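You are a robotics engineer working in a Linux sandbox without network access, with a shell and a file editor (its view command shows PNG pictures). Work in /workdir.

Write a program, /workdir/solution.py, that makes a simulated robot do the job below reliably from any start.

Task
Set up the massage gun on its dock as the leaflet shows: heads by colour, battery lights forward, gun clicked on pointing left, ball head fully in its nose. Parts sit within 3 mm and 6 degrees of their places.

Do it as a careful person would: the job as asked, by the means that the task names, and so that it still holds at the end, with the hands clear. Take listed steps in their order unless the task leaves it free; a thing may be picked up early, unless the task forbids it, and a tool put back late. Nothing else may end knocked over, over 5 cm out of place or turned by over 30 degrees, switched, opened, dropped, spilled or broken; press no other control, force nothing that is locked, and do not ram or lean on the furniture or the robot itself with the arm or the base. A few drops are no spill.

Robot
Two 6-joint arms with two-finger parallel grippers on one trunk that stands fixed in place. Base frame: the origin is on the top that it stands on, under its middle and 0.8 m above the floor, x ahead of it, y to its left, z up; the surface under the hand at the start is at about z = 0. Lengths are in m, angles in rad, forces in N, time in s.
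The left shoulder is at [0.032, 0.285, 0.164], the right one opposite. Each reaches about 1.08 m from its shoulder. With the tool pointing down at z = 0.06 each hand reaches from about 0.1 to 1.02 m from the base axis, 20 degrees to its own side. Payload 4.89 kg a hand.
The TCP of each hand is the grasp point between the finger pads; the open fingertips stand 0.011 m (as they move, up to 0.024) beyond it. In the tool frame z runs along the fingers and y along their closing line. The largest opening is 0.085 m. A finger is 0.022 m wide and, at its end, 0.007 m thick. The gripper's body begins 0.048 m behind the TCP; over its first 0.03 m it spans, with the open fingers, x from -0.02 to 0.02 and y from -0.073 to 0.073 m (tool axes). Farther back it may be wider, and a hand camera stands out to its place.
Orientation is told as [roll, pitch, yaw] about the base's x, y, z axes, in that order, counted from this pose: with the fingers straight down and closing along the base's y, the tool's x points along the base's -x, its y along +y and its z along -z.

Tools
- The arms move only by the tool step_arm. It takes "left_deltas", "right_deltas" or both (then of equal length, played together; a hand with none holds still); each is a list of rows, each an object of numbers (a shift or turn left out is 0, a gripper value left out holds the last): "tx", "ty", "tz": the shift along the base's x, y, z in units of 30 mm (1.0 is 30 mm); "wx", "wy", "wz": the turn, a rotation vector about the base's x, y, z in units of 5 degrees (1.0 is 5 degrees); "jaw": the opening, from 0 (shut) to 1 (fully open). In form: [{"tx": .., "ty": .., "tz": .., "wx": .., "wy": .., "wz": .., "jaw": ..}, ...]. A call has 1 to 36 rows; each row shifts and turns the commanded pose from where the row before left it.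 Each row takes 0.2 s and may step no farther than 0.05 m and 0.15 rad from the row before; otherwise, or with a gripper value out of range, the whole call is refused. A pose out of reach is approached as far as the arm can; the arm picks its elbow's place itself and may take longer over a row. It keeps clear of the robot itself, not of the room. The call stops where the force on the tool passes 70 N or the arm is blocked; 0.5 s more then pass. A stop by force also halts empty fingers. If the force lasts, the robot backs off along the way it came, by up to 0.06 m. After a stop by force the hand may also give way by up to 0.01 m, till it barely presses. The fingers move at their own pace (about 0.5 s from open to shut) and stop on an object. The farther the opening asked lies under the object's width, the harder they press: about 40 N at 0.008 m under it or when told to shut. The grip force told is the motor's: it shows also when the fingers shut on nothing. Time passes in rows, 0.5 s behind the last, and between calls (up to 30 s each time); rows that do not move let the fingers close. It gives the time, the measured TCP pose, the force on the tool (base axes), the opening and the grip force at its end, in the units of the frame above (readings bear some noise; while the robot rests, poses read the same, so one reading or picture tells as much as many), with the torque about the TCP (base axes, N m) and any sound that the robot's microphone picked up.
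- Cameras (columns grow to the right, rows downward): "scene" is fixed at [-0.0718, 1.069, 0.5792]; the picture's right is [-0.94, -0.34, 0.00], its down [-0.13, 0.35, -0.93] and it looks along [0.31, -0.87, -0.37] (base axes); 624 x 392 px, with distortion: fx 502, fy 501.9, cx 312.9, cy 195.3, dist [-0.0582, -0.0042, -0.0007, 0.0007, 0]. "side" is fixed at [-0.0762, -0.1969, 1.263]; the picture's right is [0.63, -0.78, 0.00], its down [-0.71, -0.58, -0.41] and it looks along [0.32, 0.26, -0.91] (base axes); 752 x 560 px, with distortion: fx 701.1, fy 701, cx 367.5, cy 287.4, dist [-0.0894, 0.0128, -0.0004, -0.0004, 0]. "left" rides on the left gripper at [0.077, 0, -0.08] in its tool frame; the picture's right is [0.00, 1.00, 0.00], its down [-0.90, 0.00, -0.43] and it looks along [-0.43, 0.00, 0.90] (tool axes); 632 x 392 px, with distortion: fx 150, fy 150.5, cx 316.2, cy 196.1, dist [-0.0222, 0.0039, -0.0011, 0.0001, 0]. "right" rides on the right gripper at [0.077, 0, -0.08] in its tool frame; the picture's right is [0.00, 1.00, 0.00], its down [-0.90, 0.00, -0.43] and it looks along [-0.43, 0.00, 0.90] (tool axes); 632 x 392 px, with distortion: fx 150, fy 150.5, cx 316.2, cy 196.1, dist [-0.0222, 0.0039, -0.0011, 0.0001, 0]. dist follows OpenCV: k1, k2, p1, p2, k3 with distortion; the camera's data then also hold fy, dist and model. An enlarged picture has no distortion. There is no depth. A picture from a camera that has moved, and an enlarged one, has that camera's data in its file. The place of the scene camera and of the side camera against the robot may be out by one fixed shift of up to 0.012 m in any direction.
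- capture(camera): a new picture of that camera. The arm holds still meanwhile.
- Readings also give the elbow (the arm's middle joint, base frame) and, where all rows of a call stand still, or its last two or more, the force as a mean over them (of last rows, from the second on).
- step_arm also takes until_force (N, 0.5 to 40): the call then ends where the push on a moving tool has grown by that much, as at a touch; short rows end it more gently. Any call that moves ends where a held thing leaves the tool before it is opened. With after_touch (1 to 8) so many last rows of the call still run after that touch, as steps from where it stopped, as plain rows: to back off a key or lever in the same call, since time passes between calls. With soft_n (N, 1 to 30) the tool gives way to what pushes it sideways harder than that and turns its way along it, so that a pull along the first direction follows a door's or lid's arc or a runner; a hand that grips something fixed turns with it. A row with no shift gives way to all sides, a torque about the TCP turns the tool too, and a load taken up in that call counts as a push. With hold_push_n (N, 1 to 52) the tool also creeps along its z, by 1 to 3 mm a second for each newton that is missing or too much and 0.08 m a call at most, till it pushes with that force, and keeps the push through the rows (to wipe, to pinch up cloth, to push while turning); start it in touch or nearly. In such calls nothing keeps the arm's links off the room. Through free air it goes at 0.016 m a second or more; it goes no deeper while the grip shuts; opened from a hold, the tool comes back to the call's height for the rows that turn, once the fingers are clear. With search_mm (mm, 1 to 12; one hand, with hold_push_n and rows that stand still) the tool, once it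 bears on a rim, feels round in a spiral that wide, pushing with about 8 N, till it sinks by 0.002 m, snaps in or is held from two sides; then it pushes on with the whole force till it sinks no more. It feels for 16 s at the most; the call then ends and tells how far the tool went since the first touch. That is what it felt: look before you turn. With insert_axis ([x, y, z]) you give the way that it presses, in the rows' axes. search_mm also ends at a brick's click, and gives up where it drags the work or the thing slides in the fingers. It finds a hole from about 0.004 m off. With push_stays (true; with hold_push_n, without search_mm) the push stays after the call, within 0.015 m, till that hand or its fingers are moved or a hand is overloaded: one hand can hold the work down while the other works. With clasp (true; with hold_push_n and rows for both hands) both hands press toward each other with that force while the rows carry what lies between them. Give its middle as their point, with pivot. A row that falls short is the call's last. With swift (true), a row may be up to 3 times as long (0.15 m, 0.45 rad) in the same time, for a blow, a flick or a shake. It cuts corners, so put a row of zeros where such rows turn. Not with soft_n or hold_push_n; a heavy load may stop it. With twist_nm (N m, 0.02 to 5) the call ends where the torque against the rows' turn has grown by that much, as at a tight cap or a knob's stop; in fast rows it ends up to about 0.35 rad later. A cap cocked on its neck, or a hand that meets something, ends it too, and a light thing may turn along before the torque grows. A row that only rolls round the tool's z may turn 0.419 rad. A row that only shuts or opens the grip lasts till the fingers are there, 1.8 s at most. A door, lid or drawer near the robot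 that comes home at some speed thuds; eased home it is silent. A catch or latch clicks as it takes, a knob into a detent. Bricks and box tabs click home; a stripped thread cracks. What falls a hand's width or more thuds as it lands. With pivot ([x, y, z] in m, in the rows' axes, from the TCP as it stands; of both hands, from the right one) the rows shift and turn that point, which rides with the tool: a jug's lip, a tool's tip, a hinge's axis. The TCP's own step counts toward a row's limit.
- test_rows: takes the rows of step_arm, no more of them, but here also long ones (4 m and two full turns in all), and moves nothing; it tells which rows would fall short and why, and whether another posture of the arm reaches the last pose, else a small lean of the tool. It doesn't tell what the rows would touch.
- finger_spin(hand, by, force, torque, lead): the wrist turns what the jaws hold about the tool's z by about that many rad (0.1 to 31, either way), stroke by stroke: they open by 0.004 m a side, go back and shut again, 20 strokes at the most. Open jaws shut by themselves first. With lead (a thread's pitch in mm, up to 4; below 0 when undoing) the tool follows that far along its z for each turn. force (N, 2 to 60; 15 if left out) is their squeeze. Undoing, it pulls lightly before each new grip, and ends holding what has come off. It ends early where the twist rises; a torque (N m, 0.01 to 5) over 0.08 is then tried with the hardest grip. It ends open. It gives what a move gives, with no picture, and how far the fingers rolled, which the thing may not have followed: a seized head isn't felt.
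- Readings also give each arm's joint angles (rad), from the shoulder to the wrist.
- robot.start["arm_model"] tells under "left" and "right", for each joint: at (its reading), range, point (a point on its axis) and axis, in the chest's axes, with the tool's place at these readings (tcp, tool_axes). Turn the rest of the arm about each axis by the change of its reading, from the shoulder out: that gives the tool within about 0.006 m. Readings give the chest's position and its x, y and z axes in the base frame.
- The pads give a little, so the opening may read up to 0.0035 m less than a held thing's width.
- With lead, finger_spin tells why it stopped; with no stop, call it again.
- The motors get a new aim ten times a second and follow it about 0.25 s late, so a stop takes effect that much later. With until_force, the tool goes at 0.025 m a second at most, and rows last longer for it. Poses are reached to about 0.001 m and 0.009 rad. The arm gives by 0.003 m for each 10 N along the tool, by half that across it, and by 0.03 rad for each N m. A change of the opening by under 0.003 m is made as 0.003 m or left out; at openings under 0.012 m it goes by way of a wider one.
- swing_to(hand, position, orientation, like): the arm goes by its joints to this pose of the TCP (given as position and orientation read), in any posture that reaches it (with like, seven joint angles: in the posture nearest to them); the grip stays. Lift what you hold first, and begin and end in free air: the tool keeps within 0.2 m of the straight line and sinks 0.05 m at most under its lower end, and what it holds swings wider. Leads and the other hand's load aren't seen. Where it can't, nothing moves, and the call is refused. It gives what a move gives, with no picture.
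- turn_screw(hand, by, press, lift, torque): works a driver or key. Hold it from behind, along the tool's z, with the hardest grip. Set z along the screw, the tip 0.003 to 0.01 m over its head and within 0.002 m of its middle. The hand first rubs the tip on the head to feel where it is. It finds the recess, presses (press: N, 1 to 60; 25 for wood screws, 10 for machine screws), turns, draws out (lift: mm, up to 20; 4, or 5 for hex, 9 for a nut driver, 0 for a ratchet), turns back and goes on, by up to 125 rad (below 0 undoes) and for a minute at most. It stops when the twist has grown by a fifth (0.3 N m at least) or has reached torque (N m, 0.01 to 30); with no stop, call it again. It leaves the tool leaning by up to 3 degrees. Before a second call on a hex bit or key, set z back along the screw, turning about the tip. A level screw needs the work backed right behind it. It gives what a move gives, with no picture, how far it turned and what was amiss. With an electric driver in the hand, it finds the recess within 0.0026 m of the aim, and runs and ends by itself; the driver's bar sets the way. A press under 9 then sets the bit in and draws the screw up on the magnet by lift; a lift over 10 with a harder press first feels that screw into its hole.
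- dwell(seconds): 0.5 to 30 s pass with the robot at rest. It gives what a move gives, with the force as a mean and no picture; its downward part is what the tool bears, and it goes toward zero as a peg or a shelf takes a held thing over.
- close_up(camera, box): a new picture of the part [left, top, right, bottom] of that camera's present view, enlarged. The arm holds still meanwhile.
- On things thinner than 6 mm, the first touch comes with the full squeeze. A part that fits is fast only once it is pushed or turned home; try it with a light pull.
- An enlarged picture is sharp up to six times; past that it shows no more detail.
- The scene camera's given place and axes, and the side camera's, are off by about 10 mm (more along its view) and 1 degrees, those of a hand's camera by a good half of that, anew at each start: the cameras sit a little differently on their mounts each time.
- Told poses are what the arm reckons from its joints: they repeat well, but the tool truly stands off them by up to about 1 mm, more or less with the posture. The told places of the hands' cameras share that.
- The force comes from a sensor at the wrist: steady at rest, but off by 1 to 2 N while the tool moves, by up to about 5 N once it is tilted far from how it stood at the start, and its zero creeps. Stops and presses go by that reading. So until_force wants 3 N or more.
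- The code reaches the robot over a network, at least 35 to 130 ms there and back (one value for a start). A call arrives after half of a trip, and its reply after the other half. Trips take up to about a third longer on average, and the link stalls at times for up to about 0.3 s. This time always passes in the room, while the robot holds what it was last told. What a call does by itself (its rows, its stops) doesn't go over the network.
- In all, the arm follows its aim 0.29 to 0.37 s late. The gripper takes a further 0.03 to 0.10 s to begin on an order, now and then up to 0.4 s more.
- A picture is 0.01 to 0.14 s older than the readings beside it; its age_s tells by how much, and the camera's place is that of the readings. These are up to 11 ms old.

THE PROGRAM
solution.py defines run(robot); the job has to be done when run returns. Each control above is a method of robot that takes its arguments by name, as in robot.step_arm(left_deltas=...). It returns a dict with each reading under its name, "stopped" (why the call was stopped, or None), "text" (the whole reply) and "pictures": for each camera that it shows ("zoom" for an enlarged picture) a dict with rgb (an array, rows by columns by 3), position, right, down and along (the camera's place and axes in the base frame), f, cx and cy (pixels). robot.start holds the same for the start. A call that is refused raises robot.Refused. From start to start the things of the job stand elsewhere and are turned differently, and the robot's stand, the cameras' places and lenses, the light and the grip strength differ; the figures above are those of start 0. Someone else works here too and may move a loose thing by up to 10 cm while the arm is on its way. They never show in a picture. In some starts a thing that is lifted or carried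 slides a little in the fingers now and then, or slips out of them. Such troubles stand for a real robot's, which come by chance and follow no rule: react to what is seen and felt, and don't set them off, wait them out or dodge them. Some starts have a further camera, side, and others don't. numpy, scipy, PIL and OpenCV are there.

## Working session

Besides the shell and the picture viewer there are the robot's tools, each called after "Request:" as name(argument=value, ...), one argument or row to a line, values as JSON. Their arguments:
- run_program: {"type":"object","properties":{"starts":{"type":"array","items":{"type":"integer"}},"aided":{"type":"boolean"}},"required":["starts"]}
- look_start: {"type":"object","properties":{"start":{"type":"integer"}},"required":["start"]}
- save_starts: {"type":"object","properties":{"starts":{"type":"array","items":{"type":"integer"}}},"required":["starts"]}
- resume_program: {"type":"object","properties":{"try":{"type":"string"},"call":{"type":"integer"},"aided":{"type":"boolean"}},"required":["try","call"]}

Start 0 reads:
clock: 0.0
left_position: [0.5293, 0.1869, 0.3318]
left_orientation: [0.0, 0.0, 0.0]
left_contact_force: [0.0, 0.0, 0.0]
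left_moment: [0.0, 0.0, 0.0]
left_width: 0.0852
left_gripper_force: 0.1
left_joint angles: [0.202, 0.035, 0.0, 1.573, 1.607, 1.571, 0.202]
left_elbow: [0.073, 0.4101, 0.5891]
right_position: [0.5164, -0.2193, 0.2785]
right_orientation: [0.0, 0.002, 0.0]
right_contact_force: [0.0, 0.0, 0.0]
right_moment: [0.0, 0.0, 0.0]
right_width: 0.0852
right_gripper_force: 0.0
right_joint angles: [0.141, -0.012, 0.0, 1.759, 1.745, 1.571, 0.141]
right_elbow: [0.0541, -0.4139, 0.589]
chest position: [0.0001, -0.0, 0.164]
chest axes: [[1.0, 0.0, 0.0], [0.0, 1.0, 0.0], [0.0, 0.0, 1.0]]
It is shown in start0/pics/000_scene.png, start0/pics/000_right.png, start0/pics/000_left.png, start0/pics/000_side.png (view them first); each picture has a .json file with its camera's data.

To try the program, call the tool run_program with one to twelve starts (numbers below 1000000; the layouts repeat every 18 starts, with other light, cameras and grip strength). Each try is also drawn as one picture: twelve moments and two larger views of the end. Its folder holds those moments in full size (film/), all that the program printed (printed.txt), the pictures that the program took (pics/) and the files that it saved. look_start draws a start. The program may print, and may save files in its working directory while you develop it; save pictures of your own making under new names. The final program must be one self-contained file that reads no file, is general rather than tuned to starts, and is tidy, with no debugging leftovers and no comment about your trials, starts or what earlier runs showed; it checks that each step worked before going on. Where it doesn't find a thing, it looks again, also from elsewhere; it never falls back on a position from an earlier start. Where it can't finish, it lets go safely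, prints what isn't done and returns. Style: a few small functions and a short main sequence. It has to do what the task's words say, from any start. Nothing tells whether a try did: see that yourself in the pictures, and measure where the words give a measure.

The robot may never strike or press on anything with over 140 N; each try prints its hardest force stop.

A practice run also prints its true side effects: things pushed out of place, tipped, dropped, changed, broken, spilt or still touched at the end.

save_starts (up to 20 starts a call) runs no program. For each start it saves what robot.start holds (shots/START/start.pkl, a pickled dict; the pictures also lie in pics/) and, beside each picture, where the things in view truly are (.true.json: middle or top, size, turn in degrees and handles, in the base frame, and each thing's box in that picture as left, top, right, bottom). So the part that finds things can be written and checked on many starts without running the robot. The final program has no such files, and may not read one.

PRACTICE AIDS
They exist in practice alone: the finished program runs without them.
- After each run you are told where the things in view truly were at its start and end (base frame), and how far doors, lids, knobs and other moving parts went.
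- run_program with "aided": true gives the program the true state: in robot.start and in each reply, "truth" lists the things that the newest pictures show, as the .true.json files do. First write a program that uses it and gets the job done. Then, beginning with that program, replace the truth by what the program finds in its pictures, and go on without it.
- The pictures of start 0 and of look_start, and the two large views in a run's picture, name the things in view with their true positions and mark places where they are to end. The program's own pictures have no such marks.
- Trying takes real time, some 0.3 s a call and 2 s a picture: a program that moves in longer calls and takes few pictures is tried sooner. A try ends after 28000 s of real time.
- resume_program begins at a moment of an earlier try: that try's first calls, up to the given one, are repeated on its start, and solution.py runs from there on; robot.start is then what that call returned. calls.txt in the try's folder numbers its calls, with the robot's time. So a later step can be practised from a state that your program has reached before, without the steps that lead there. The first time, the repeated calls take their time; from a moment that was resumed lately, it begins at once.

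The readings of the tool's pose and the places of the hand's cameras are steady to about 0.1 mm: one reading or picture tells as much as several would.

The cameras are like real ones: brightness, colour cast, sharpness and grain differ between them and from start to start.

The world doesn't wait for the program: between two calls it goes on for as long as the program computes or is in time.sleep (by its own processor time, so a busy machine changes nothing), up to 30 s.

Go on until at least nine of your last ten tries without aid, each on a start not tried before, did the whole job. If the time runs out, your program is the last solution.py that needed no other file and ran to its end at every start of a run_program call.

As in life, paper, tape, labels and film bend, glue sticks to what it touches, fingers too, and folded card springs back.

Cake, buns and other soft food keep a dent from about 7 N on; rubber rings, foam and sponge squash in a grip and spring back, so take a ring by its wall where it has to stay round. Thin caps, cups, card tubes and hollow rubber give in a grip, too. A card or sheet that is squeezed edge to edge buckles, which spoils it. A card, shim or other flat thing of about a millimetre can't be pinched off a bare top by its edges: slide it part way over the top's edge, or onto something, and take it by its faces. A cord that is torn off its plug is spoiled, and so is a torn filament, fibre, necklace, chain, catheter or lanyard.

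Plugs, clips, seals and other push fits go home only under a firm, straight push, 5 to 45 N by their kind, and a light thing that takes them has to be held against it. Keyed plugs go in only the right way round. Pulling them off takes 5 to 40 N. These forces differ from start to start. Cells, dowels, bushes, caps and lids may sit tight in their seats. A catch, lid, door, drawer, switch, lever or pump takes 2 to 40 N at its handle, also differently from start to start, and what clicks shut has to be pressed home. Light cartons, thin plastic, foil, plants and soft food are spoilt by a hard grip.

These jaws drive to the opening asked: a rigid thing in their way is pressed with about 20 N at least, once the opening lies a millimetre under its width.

```bash
cd /workdir; ls -laR . | head -50; for f in start0/pics/*.json; do echo $f; cat $f; echo; done; nproc; free -g; python3 -V; pip list 2>/dev/null
```

```text
.:
total 16
drwxr-xr-x  4 agent agent 4096 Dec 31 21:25 .
drwxr-xr-x 22 root  root  4096 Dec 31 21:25 ..
drwxr-xr-x  2 agent agent 4096 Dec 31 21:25 pics
drwxr-xr-x  3 agent agent 4096 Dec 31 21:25 start0

./pics:
total 8
drwxr-xr-x 2 agent agent 4096 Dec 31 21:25 .
drwxr-xr-x 4 agent agent 4096 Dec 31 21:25 ..

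./start0:
total 12
drwxr-xr-x 3 agent agent 4096 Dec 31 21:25 .
drwxr-xr-x 4 agent agent 4096 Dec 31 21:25 ..
drwxr-xr-x 2 agent agent 4096 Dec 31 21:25 pics

./start0/pics:
total 1764
drwxr-xr-x 2 agent agent   4096 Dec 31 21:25 .
drwxr-xr-x 3 agent agent   4096 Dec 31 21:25 ..
-rw-r--r-- 1 agent agent    269 Jan  1  1970 000_left.json
-rw-r--r-- 1 agent agent 369466 Jan  1  1970 000_left.png
-rw-r--r-- 1 agent agent    275 Jan  1  1970 000_right.json
-rw-r--r-- 1 agent agent 338736 Jan  1  1970 000_right.png
-rw-r--r-- 1 agent agent    278 Jan  1  1970 000_scene.json
-rw-r--r-- 1 agent agent 364185 Jan  1  1970 000_scene.png
-rw-r--r-- 1 agent agent    278 Jan  1  1970 000_side.json
-rw-r--r-- 1 agent agent 703091 Jan  1  1970 000_side.png
start0/pics/000_left.json
{"position": [0.4527, 0.1872, 0.4117], "right": [-0.0003, 1.0, 0.0005], "down": [0.903, -0.0, 0.4297], "along": [0.4297, 0.0005, -0.903], "f": 150.0, "cx": 316.2, "cy": 196.1, "fy": 150.5, "dist": [-0.0222, 0.0039, -0.0011, 0.0001, 0], "model": "radial", "age_s": 0.05}
start0/pics/000_right.json
{"position": [0.4404, -0.219, 0.3579], "right": [-0.0009, 1.0, -0.0001], "down": [0.9032, 0.0009, 0.4292], "along": [0.4292, 0.0003, -0.9032], "f": 150.0, "cx": 316.2, "cy": 196.1, "fy": 150.5, "dist": [-0.0222, 0.0039, -0.0011, 0.0001, 0], "model": "radial", "age_s": 0.032}
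start0/pics/000_scene.json
{"position": [-0.0718, 1.069, 0.5792], "right": [-0.942, -0.3356, 0.0], "down": [-0.1251, 0.3512, -0.9279], "along": [0.3114, -0.8741, -0.3728], "f": 502.0, "cx": 312.9, "cy": 195.3, "fy": 501.9, "dist": [-0.0582, -0.0042, -0.0007, 0.0007, 0], "model": "radial", "age_s": 0.048}
start0/pics/000_side.json
{"position": [-0.0762, -0.1969, 1.263], "right": [0.6304, -0.7763, 0.0], "down": [-0.709, -0.5757, -0.4072], "along": [0.3161, 0.2567, -0.9133], "f": 701.1, "cx": 367.5, "cy": 287.4, "fy": 701.0, "dist": [-0.0894, 0.0128, -0.0004, -0.0004, 0], "model": "radial", "age_s": 0.032}
2
               total        used        free      shared  buff/cache   available
Mem:               3           0           3           0           0           3
Swap:              0           0           0
Python 3.13.15
```

View /workdir/start0/pics/000_scene.png

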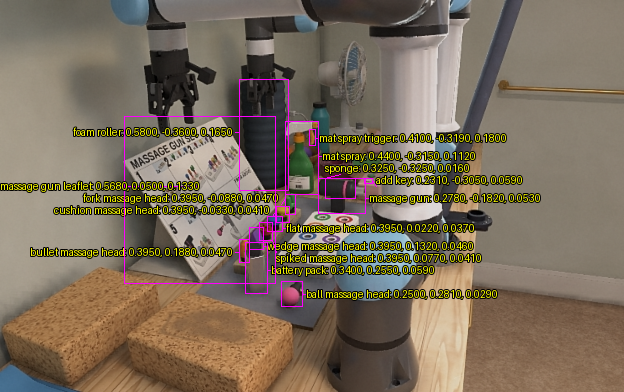

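View /workdir/start0/pics/000_side.png

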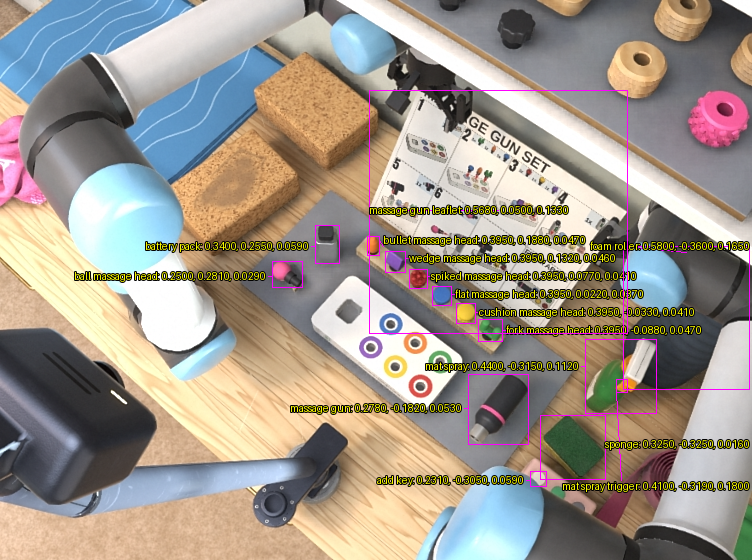

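View /workdir/start0/pics/000_left.png

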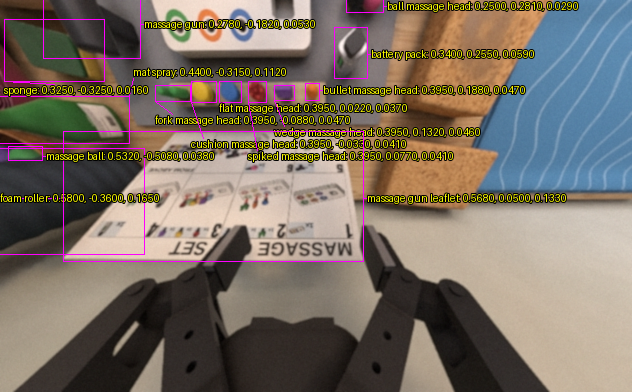

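View /workdir/start0/pics/000_right.png

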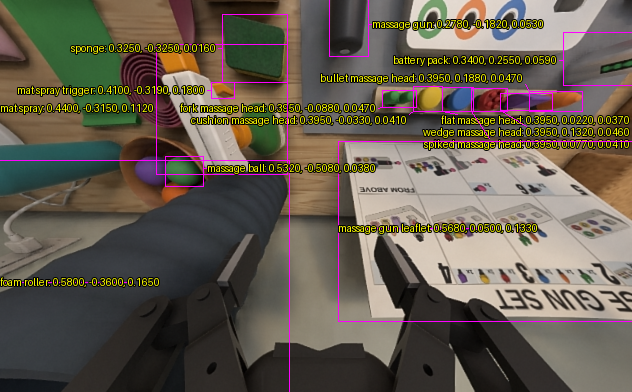

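Request:
save_starts(
  starts=[0,1,2,3,4,5,6,7,8,9,10,11,12,13,14,15,16,17],
)

```text
shots/0: start.pkl, pics/000_scene.true.json, pics/000_right.true.json, pics/000_left.true.json, pics/000_side.true.json
shots/1: start.pkl, pics/000_scene.true.json, pics/000_right.true.json, pics/000_left.true.json, pics/000_side.true.json
shots/2: start.pkl, pics/000_scene.true.json, pics/000_right.true.json, pics/000_left.true.json, pics/000_side.true.json
shots/3: start.pkl, pics/000_scene.true.json, pics/000_right.true.json, pics/000_left.true.json, pics/000_side.true.json
shots/4: start.pkl, pics/000_scene.true.json, pics/000_right.true.json, pics/000_left.true.json, pics/000_side.true.json
shots/5: start.pkl, pics/000_scene.true.json, pics/000_right.true.json, pics/000_left.true.json, pics/000_side.true.json
shots/6: start.pkl, pics/000_scene.true.json, pics/000_right.true.json, pics/000_left.true.json, pics/000_side.true.json
shots/7: start.pkl, pics/000_scene.true.json, pics/000_right.true.json, pics/000_left.true.json, pics/000_side.true.json
shots/8: start.pkl, pics/000_scene.true.json, pics/000_right.true.json, pics/000_left.true.json, pics/000_side.true.json
shots/9: start.pkl, pics/000_scene.true.json, pics/000_right.true.json, pics/000_left.true.json, pics/000_side.true.json
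shots/10: start.pkl, pics/000_scene.true.json, pics/000_right.true.json, pics/000_left.true.json, pics/000_side.true.json
shots/11: start.pkl, pics/000_scene.true.json, pics/000_right.true.json, pics/000_left.true.json, pics/000_side.true.json
shots/12: start.pkl, pics/000_scene.true.json, pics/000_right.true.json, pics/000_left.true.json, pics/000_side.true.json
shots/13: start.pkl, pics/000_scene.true.json, pics/000_right.true.json, pics/000_left.true.json, pics/000_side.true.json
shots/14: start.pkl, pics/000_scene.true.json, pics/000_right.true.json, pics/000_left.true.json, pics/000_side.true.json
shots/15: start.pkl, pics/000_scene.true.json, pics/000_right.true.json, pics/000_left.true.json, pics/000_side.true.json
shots/16: start.pkl, pics/000_scene.true.json, pics/000_right.true.json, pics/000_left.true.json, pics/000_side.true.json
shots/17: start.pkl, pics/000_scene.true.json, pics/000_right.true.json, pics/000_left.true.json, pics/000_side.true.json
```

```bash
cd /workdir; ls -R shots | head -40; python3 -c "
import numpy, scipy, cv2, PIL; print(numpy.__version__, scipy.__version__, cv2.__version__, PIL.__version__)"; python3 -c "import matplotlib"; python3 -c "import sklearn"; python3 -c "import skimage"; which gcc g++ cc
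```

```text
shots:
0
1
10
11
12
13
14
15
16
17
2
3
4
5
6
7
8
9

shots/0:
pics
start.pkl

shots/0/pics:
000_left.json
000_left.png
000_left.true.json
000_right.json
000_right.png
000_right.true.json
000_scene.json
000_scene.png
000_scene.true.json
000_side.json
000_side.png
000_side.true.json

shots/1:
pics
2.3.5 1.16.1 4.12.0 12.3.0Traceback (most recent call last):
  File "<string>", line 1, in <module>
    import matplotlib
ModuleNotFoundError: No module named 'matplotlib'
Traceback (most recent call last):
  File "<string>", line 1, in <module>
    import sklearn
ModuleNotFoundError: No module named 'sklearn'
Traceback (most recent call last):
  File "<string>", line 1, in <module>
    import skimage
ModuleNotFoundError: No module named 'skimage'
which: no gcc in (/usr/local/sbin:/usr/local/bin:/usr/sbin:/usr/bin:/sbin:/bin)
which: no g++ in (/usr/local/sbin:/usr/local/bin:/usr/sbin:/usr/bin:/sbin:/bin)
which: no cc in (/usr/local/sbin:/usr/local/bin:/usr/sbin:/usr/bin:/sbin:/bin)
```

```bash
cd /workdir; cat shots/0/pics/000_side.true.json; echo; python3 -c "
import pickle
s=pickle.load(open('shots/0/start.pkl','rb'))
for k,v in s.items():
    if k=='pictures':
        for c,p in v.items(): print(c,{a:(b.shape if hasattr(b,'shape') else b) for a,b in p.items()})
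    else: print(k,repr(v))
"
```

```text
{"time_s": 0.0, "things": [{"name": "flat massage head", "centre": [0.395, 0.022, 0.037], "size": [0.034, 0.034, 0.048], "yaw": -90.0, "tilt": 0, "foot_top_z": [0.013, 0.061], "box": [432, 286, 451, 305]}, {"name": "bullet massage head", "centre": [0.395, 0.188, 0.047], "size": [0.025, 0.025, 0.068], "yaw": -90.0, "tilt": 0, "foot_top_z": [0.013, 0.081], "box": [367, 236, 379, 255]}, {"name": "fork massage head", "centre": [0.395, -0.088, 0.047], "size": [0.042, 0.023, 0.067], "yaw": -90.0, "tilt": 0, "foot_top_z": [0.013, 0.08], "box": [478, 319, 502, 341]}, {"name": "wedge massage head", "centre": [0.395, 0.132, 0.046], "size": [0.032, 0.023, 0.066], "yaw": -90.0, "tilt": 0, "foot_top_z": [0.013, 0.079], "box": [385, 251, 405, 272]}, {"name": "cushion massage head", "centre": [0.395, -0.033, 0.041], "size": [0.034, 0.034, 0.056], "yaw": -90.0, "tilt": 0, "foot_top_z": [0.013, 0.069], "box": [456, 303, 475, 323]}, {"name": "spiked massage head", "centre": [0.395, 0.077, 0.041], "size": [0.032, 0.032, 0.055], "yaw": -90.0, "tilt": 0, "foot_top_z": [0.013, 0.068], "box": [409, 269, 427, 288]}, {"name": "battery pack", "centre": [0.34, 0.255, 0.059], "size": [0.036, 0.04, 0.1], "yaw": 38.0, "tilt": 0, "foot_top_z": [0.009, 0.109], "box": [315, 225, 339, 263]}, {"name": "ball massage head", "centre": [0.25, 0.281, 0.029], "size": [0.036, 0.036, 0.064], "yaw": -90.0, "tilt": 90, "foot_top_z": [0.011, 0.047], "box": [272, 261, 302, 287]}, {"name": "massage gun", "centre": [0.278, -0.182, 0.053], "size": [0.128, 0.048, 0.088], "yaw": 0.0, "tilt": 0, "foot_top_z": [0.009, 0.097], "box": [468, 374, 528, 444]}, {"name": "mat spray trigger", "centre": [0.41, -0.319, 0.18], "handles": [[0.403, -0.32, 0.175]], "moves": "turns", "axis": [0.14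, -0.99, 0.0], "pivot": [0.414, -0.319, 0.203], "now": -0.0, "shut_open": [0.0, 20.0], "box": [616, 379, 627, 392]}, {"name": "foam roller", "centre": [0.58, -0.36, 0.165], "size": [0.139, 0.139, 0.33], "yaw": 0.0, "tilt": 0, "foot_top_z": [0.0, 0.33], "box": [623, 246, 749, 389]}, {"name": "mat spray", "centre": [0.44, -0.315, 0.112], "size": [0.099, 0.052, 0.225], "yaw": 8.0, "tilt": 0, "foot_top_z": [0.0, 0.225], "box": [585, 339, 656, 413]}, {"name": "massage gun leaflet", "centre": [0.568, 0.05, 0.133], "size": [0.42, 0.193, 0.265], "yaw": -90.0, "tilt": 0, "foot_top_z": [0.0, 0.265], "box": [369, 90, 627, 333]}, {"name": "sponge", "centre": [0.325, -0.325, 0.016], "corners": [[0.303, -0.276, 0.003], [0.288, -0.364, 0.003], [0.347, -0.374, 0.017], [0.362, -0.286, 0.029]], "top_z": 0.032, "box": [540, 415, 605, 479]}, {"name": "add key", "centre": [0.231, -0.305, 0.059], "moves": "slides", "axis": [0.0, 0.0, -1.0], "now": -0.0, "shut_open": [0.0, 0.002], "box": [530, 471, 546, 486]}, {"name": "massage ball", "centre": [0.532, -0.508, 0.038], "size": [0.063, 0.063, 0.063], "yaw": 0.0, "tilt": 0, "foot_top_z": [0.006, 0.069]}]}
stopped None
text 'clock: 0.0\nleft_position: [0.5293, 0.1869, 0.3318]\nleft_orientation: [0.0, 0.0, 0.0]\nleft_contact_force: [0.0, 0.0, 0.0]\nleft_moment: [0.0, 0.0, 0.0]\nleft_width: 0.0852\nleft_gripper_force: 0.1\nleft_joint angles: [0.202, 0.035, 0.0, 1.573, 1.607, 1.571, 0.202]\nleft_elbow: [0.073, 0.4101, 0.5891]\nright_position: [0.5164, -0.2193, 0.2785]\nright_orientation: [0.0, 0.002, 0.0]\nright_contact_force: [0.0, 0.0, 0.0]\nright_moment: [0.0, 0.0, 0.0]\nright_width: 0.0852\nright_gripper_force: 0.0\nright_joint angles: [0.141, -0.012, 0.0, 1.759, 1.745, 1.571, 0.141]\nright_elbow: [0.0541, -0.4139, 0.589]\nchest position: [0.0001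, -0.0, 0.164]\nchest axes: [[1.0, 0.0, 0.0], [0.0, 1.0, 0.0], [0.0, 0.0, 1.0]]'
clock 0.0
left_position [0.5293, 0.1869, 0.3318]
left_orientation [0.0, 0.0, 0.0]
left_contact_force [0.0, 0.0, 0.0]
left_moment [0.0, 0.0, 0.0]
left_width 0.0852
left_gripper_force 0.1
left_joint angles [0.202, 0.035, 0.0, 1.573, 1.607, 1.571, 0.202]
left_elbow [0.073, 0.4101, 0.5891]
right_position [0.5164, -0.2193, 0.2785]
right_orientation [0.0, 0.002, 0.0]
right_contact_force [0.0, 0.0, 0.0]
right_moment [0.0, 0.0, 0.0]
right_width 0.0852
right_gripper_force 0.0
right_joint angles [0.141, -0.012, 0.0, 1.759, 1.745, 1.571, 0.141]
right_elbow [0.0541, -0.4139, 0.589]
chest position [0.0001, -0.0, 0.164]
chest axes [[1.0, 0.0, 0.0], [0.0, 1.0, 0.0], [0.0, 0.0, 1.0]]
scene {'position': (3,), 'right': (3,), 'down': (3,), 'along': (3,), 'f': 502.0, 'cx': 312.9, 'cy': 195.3, 'fy': 501.9, 'dist': (5,), 'model': 'radial', 'age_s': 0.048, 'rgb': (392, 624, 3)}
right {'position': (3,), 'right': (3,), 'down': (3,), 'along': (3,), 'f': 150.0, 'cx': 316.2, 'cy': 196.1, 'fy': 150.5, 'dist': (5,), 'model': 'radial', 'age_s': 0.032, 'rgb': (392, 632, 3)}
left {'position': (3,), 'right': (3,), 'down': (3,), 'along': (3,), 'f': 150.0, 'cx': 316.2, 'cy': 196.1, 'fy': 150.5, 'dist': (5,), 'model': 'radial', 'age_s': 0.05, 'rgb': (392, 632, 3)}
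side {'position': (3,), 'right': (3,), 'down': (3,), 'along': (3,), 'f': 701.1, 'cx': 367.5, 'cy': 287.4, 'fy': 701.0, 'dist': (5,), 'model': 'radial', 'age_s': 0.032, 'rgb': (560, 752, 3)}
arm_model {'left': {'at': [0.20281, 0.03526, 0.0, 1.57324, 1.60797, 1.57132, 0.20228], 'range': [[-2.96706, 2.96706], [-1.65806, 1.95477], [0.0, 0.0], [0.03491, 2.86234], [-1.15192, 4.76475], [-2.96706, 2.96706], [-3.05433, 3.05433]], 'point': [[0.06, 0.42, 0.0], [0.0322, 0.2848, 0.0], [0.0322, 0.2848, 0.0], [0.0733, 0.4101, 0.4248], [0.457, 0.3313, 0.41], [0.4314, 0.2069, 0.41], [0.5293, 0.1868, 0.3099]], 'axis': [[0.0, 0.0, -1.0], [0.2013, 0.9795, 0.0], [0.0, 0.0, 0.0], [0.2013, 0.9795, 0.0], [-0.2013, -0.9795, 0.0], [0.9795, -0.2013, -0.0006], [0.0004, -0.0007, 1.0]], 'slides': [False, False, False, False, False, False, False], 'tcp': [0.5292, 0.1869, 0.1679], 'tool_axes': [[-1.0, 0.0004, 0.0004], [0.0004, 1.0, 0.0007], [-0.0004, 0.0007, -1.0]]}, 'right': {'at': [0.14224, -0.01292, 0.0, 1.75912, 1.74533, 1.57062, 0.14172], 'range': [[-2.96706, 2.96706], [-1.65806, 1.95477], [0.0, 0.0], [0.03491, 2.86234], [-1.15192, 4.76475], [-2.96706, 2.96706], [-3.05433, 3.05433]], 'point': [[0.06, -0.42, 0.0], [0.0404, -0.2834, 0.0], [0.0404, -0.2834, 0.0], [0.0536, -0.4138, 0.425], [0.4357, -0.3591, 0.3566], [0.4177, -0.2334, 0.3566], [0.5166, -0.2192, 0.2565]], 'axis': [[0.0, 0.0, 1.0], [-0.1417, 0.9899, 0.0], [0.0, 0.0, 0.0], [-0.1417, 0.9899, 0.0], [0.1417, -0.9899, 0.0], [-0.9899, -0.1417, 0.001], [-0.001, 0.0001, -1.0]], 'slides': [False, False, False, False, False, False, False], 'tcp': [0.5164, -0.2192, 0.1144], 'tool_axes': [[-1.0, -0.0005, 0.001], [-0.0005, 1.0, 0.0001], [-0.001, 0.0001, -1.0]]}}
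```

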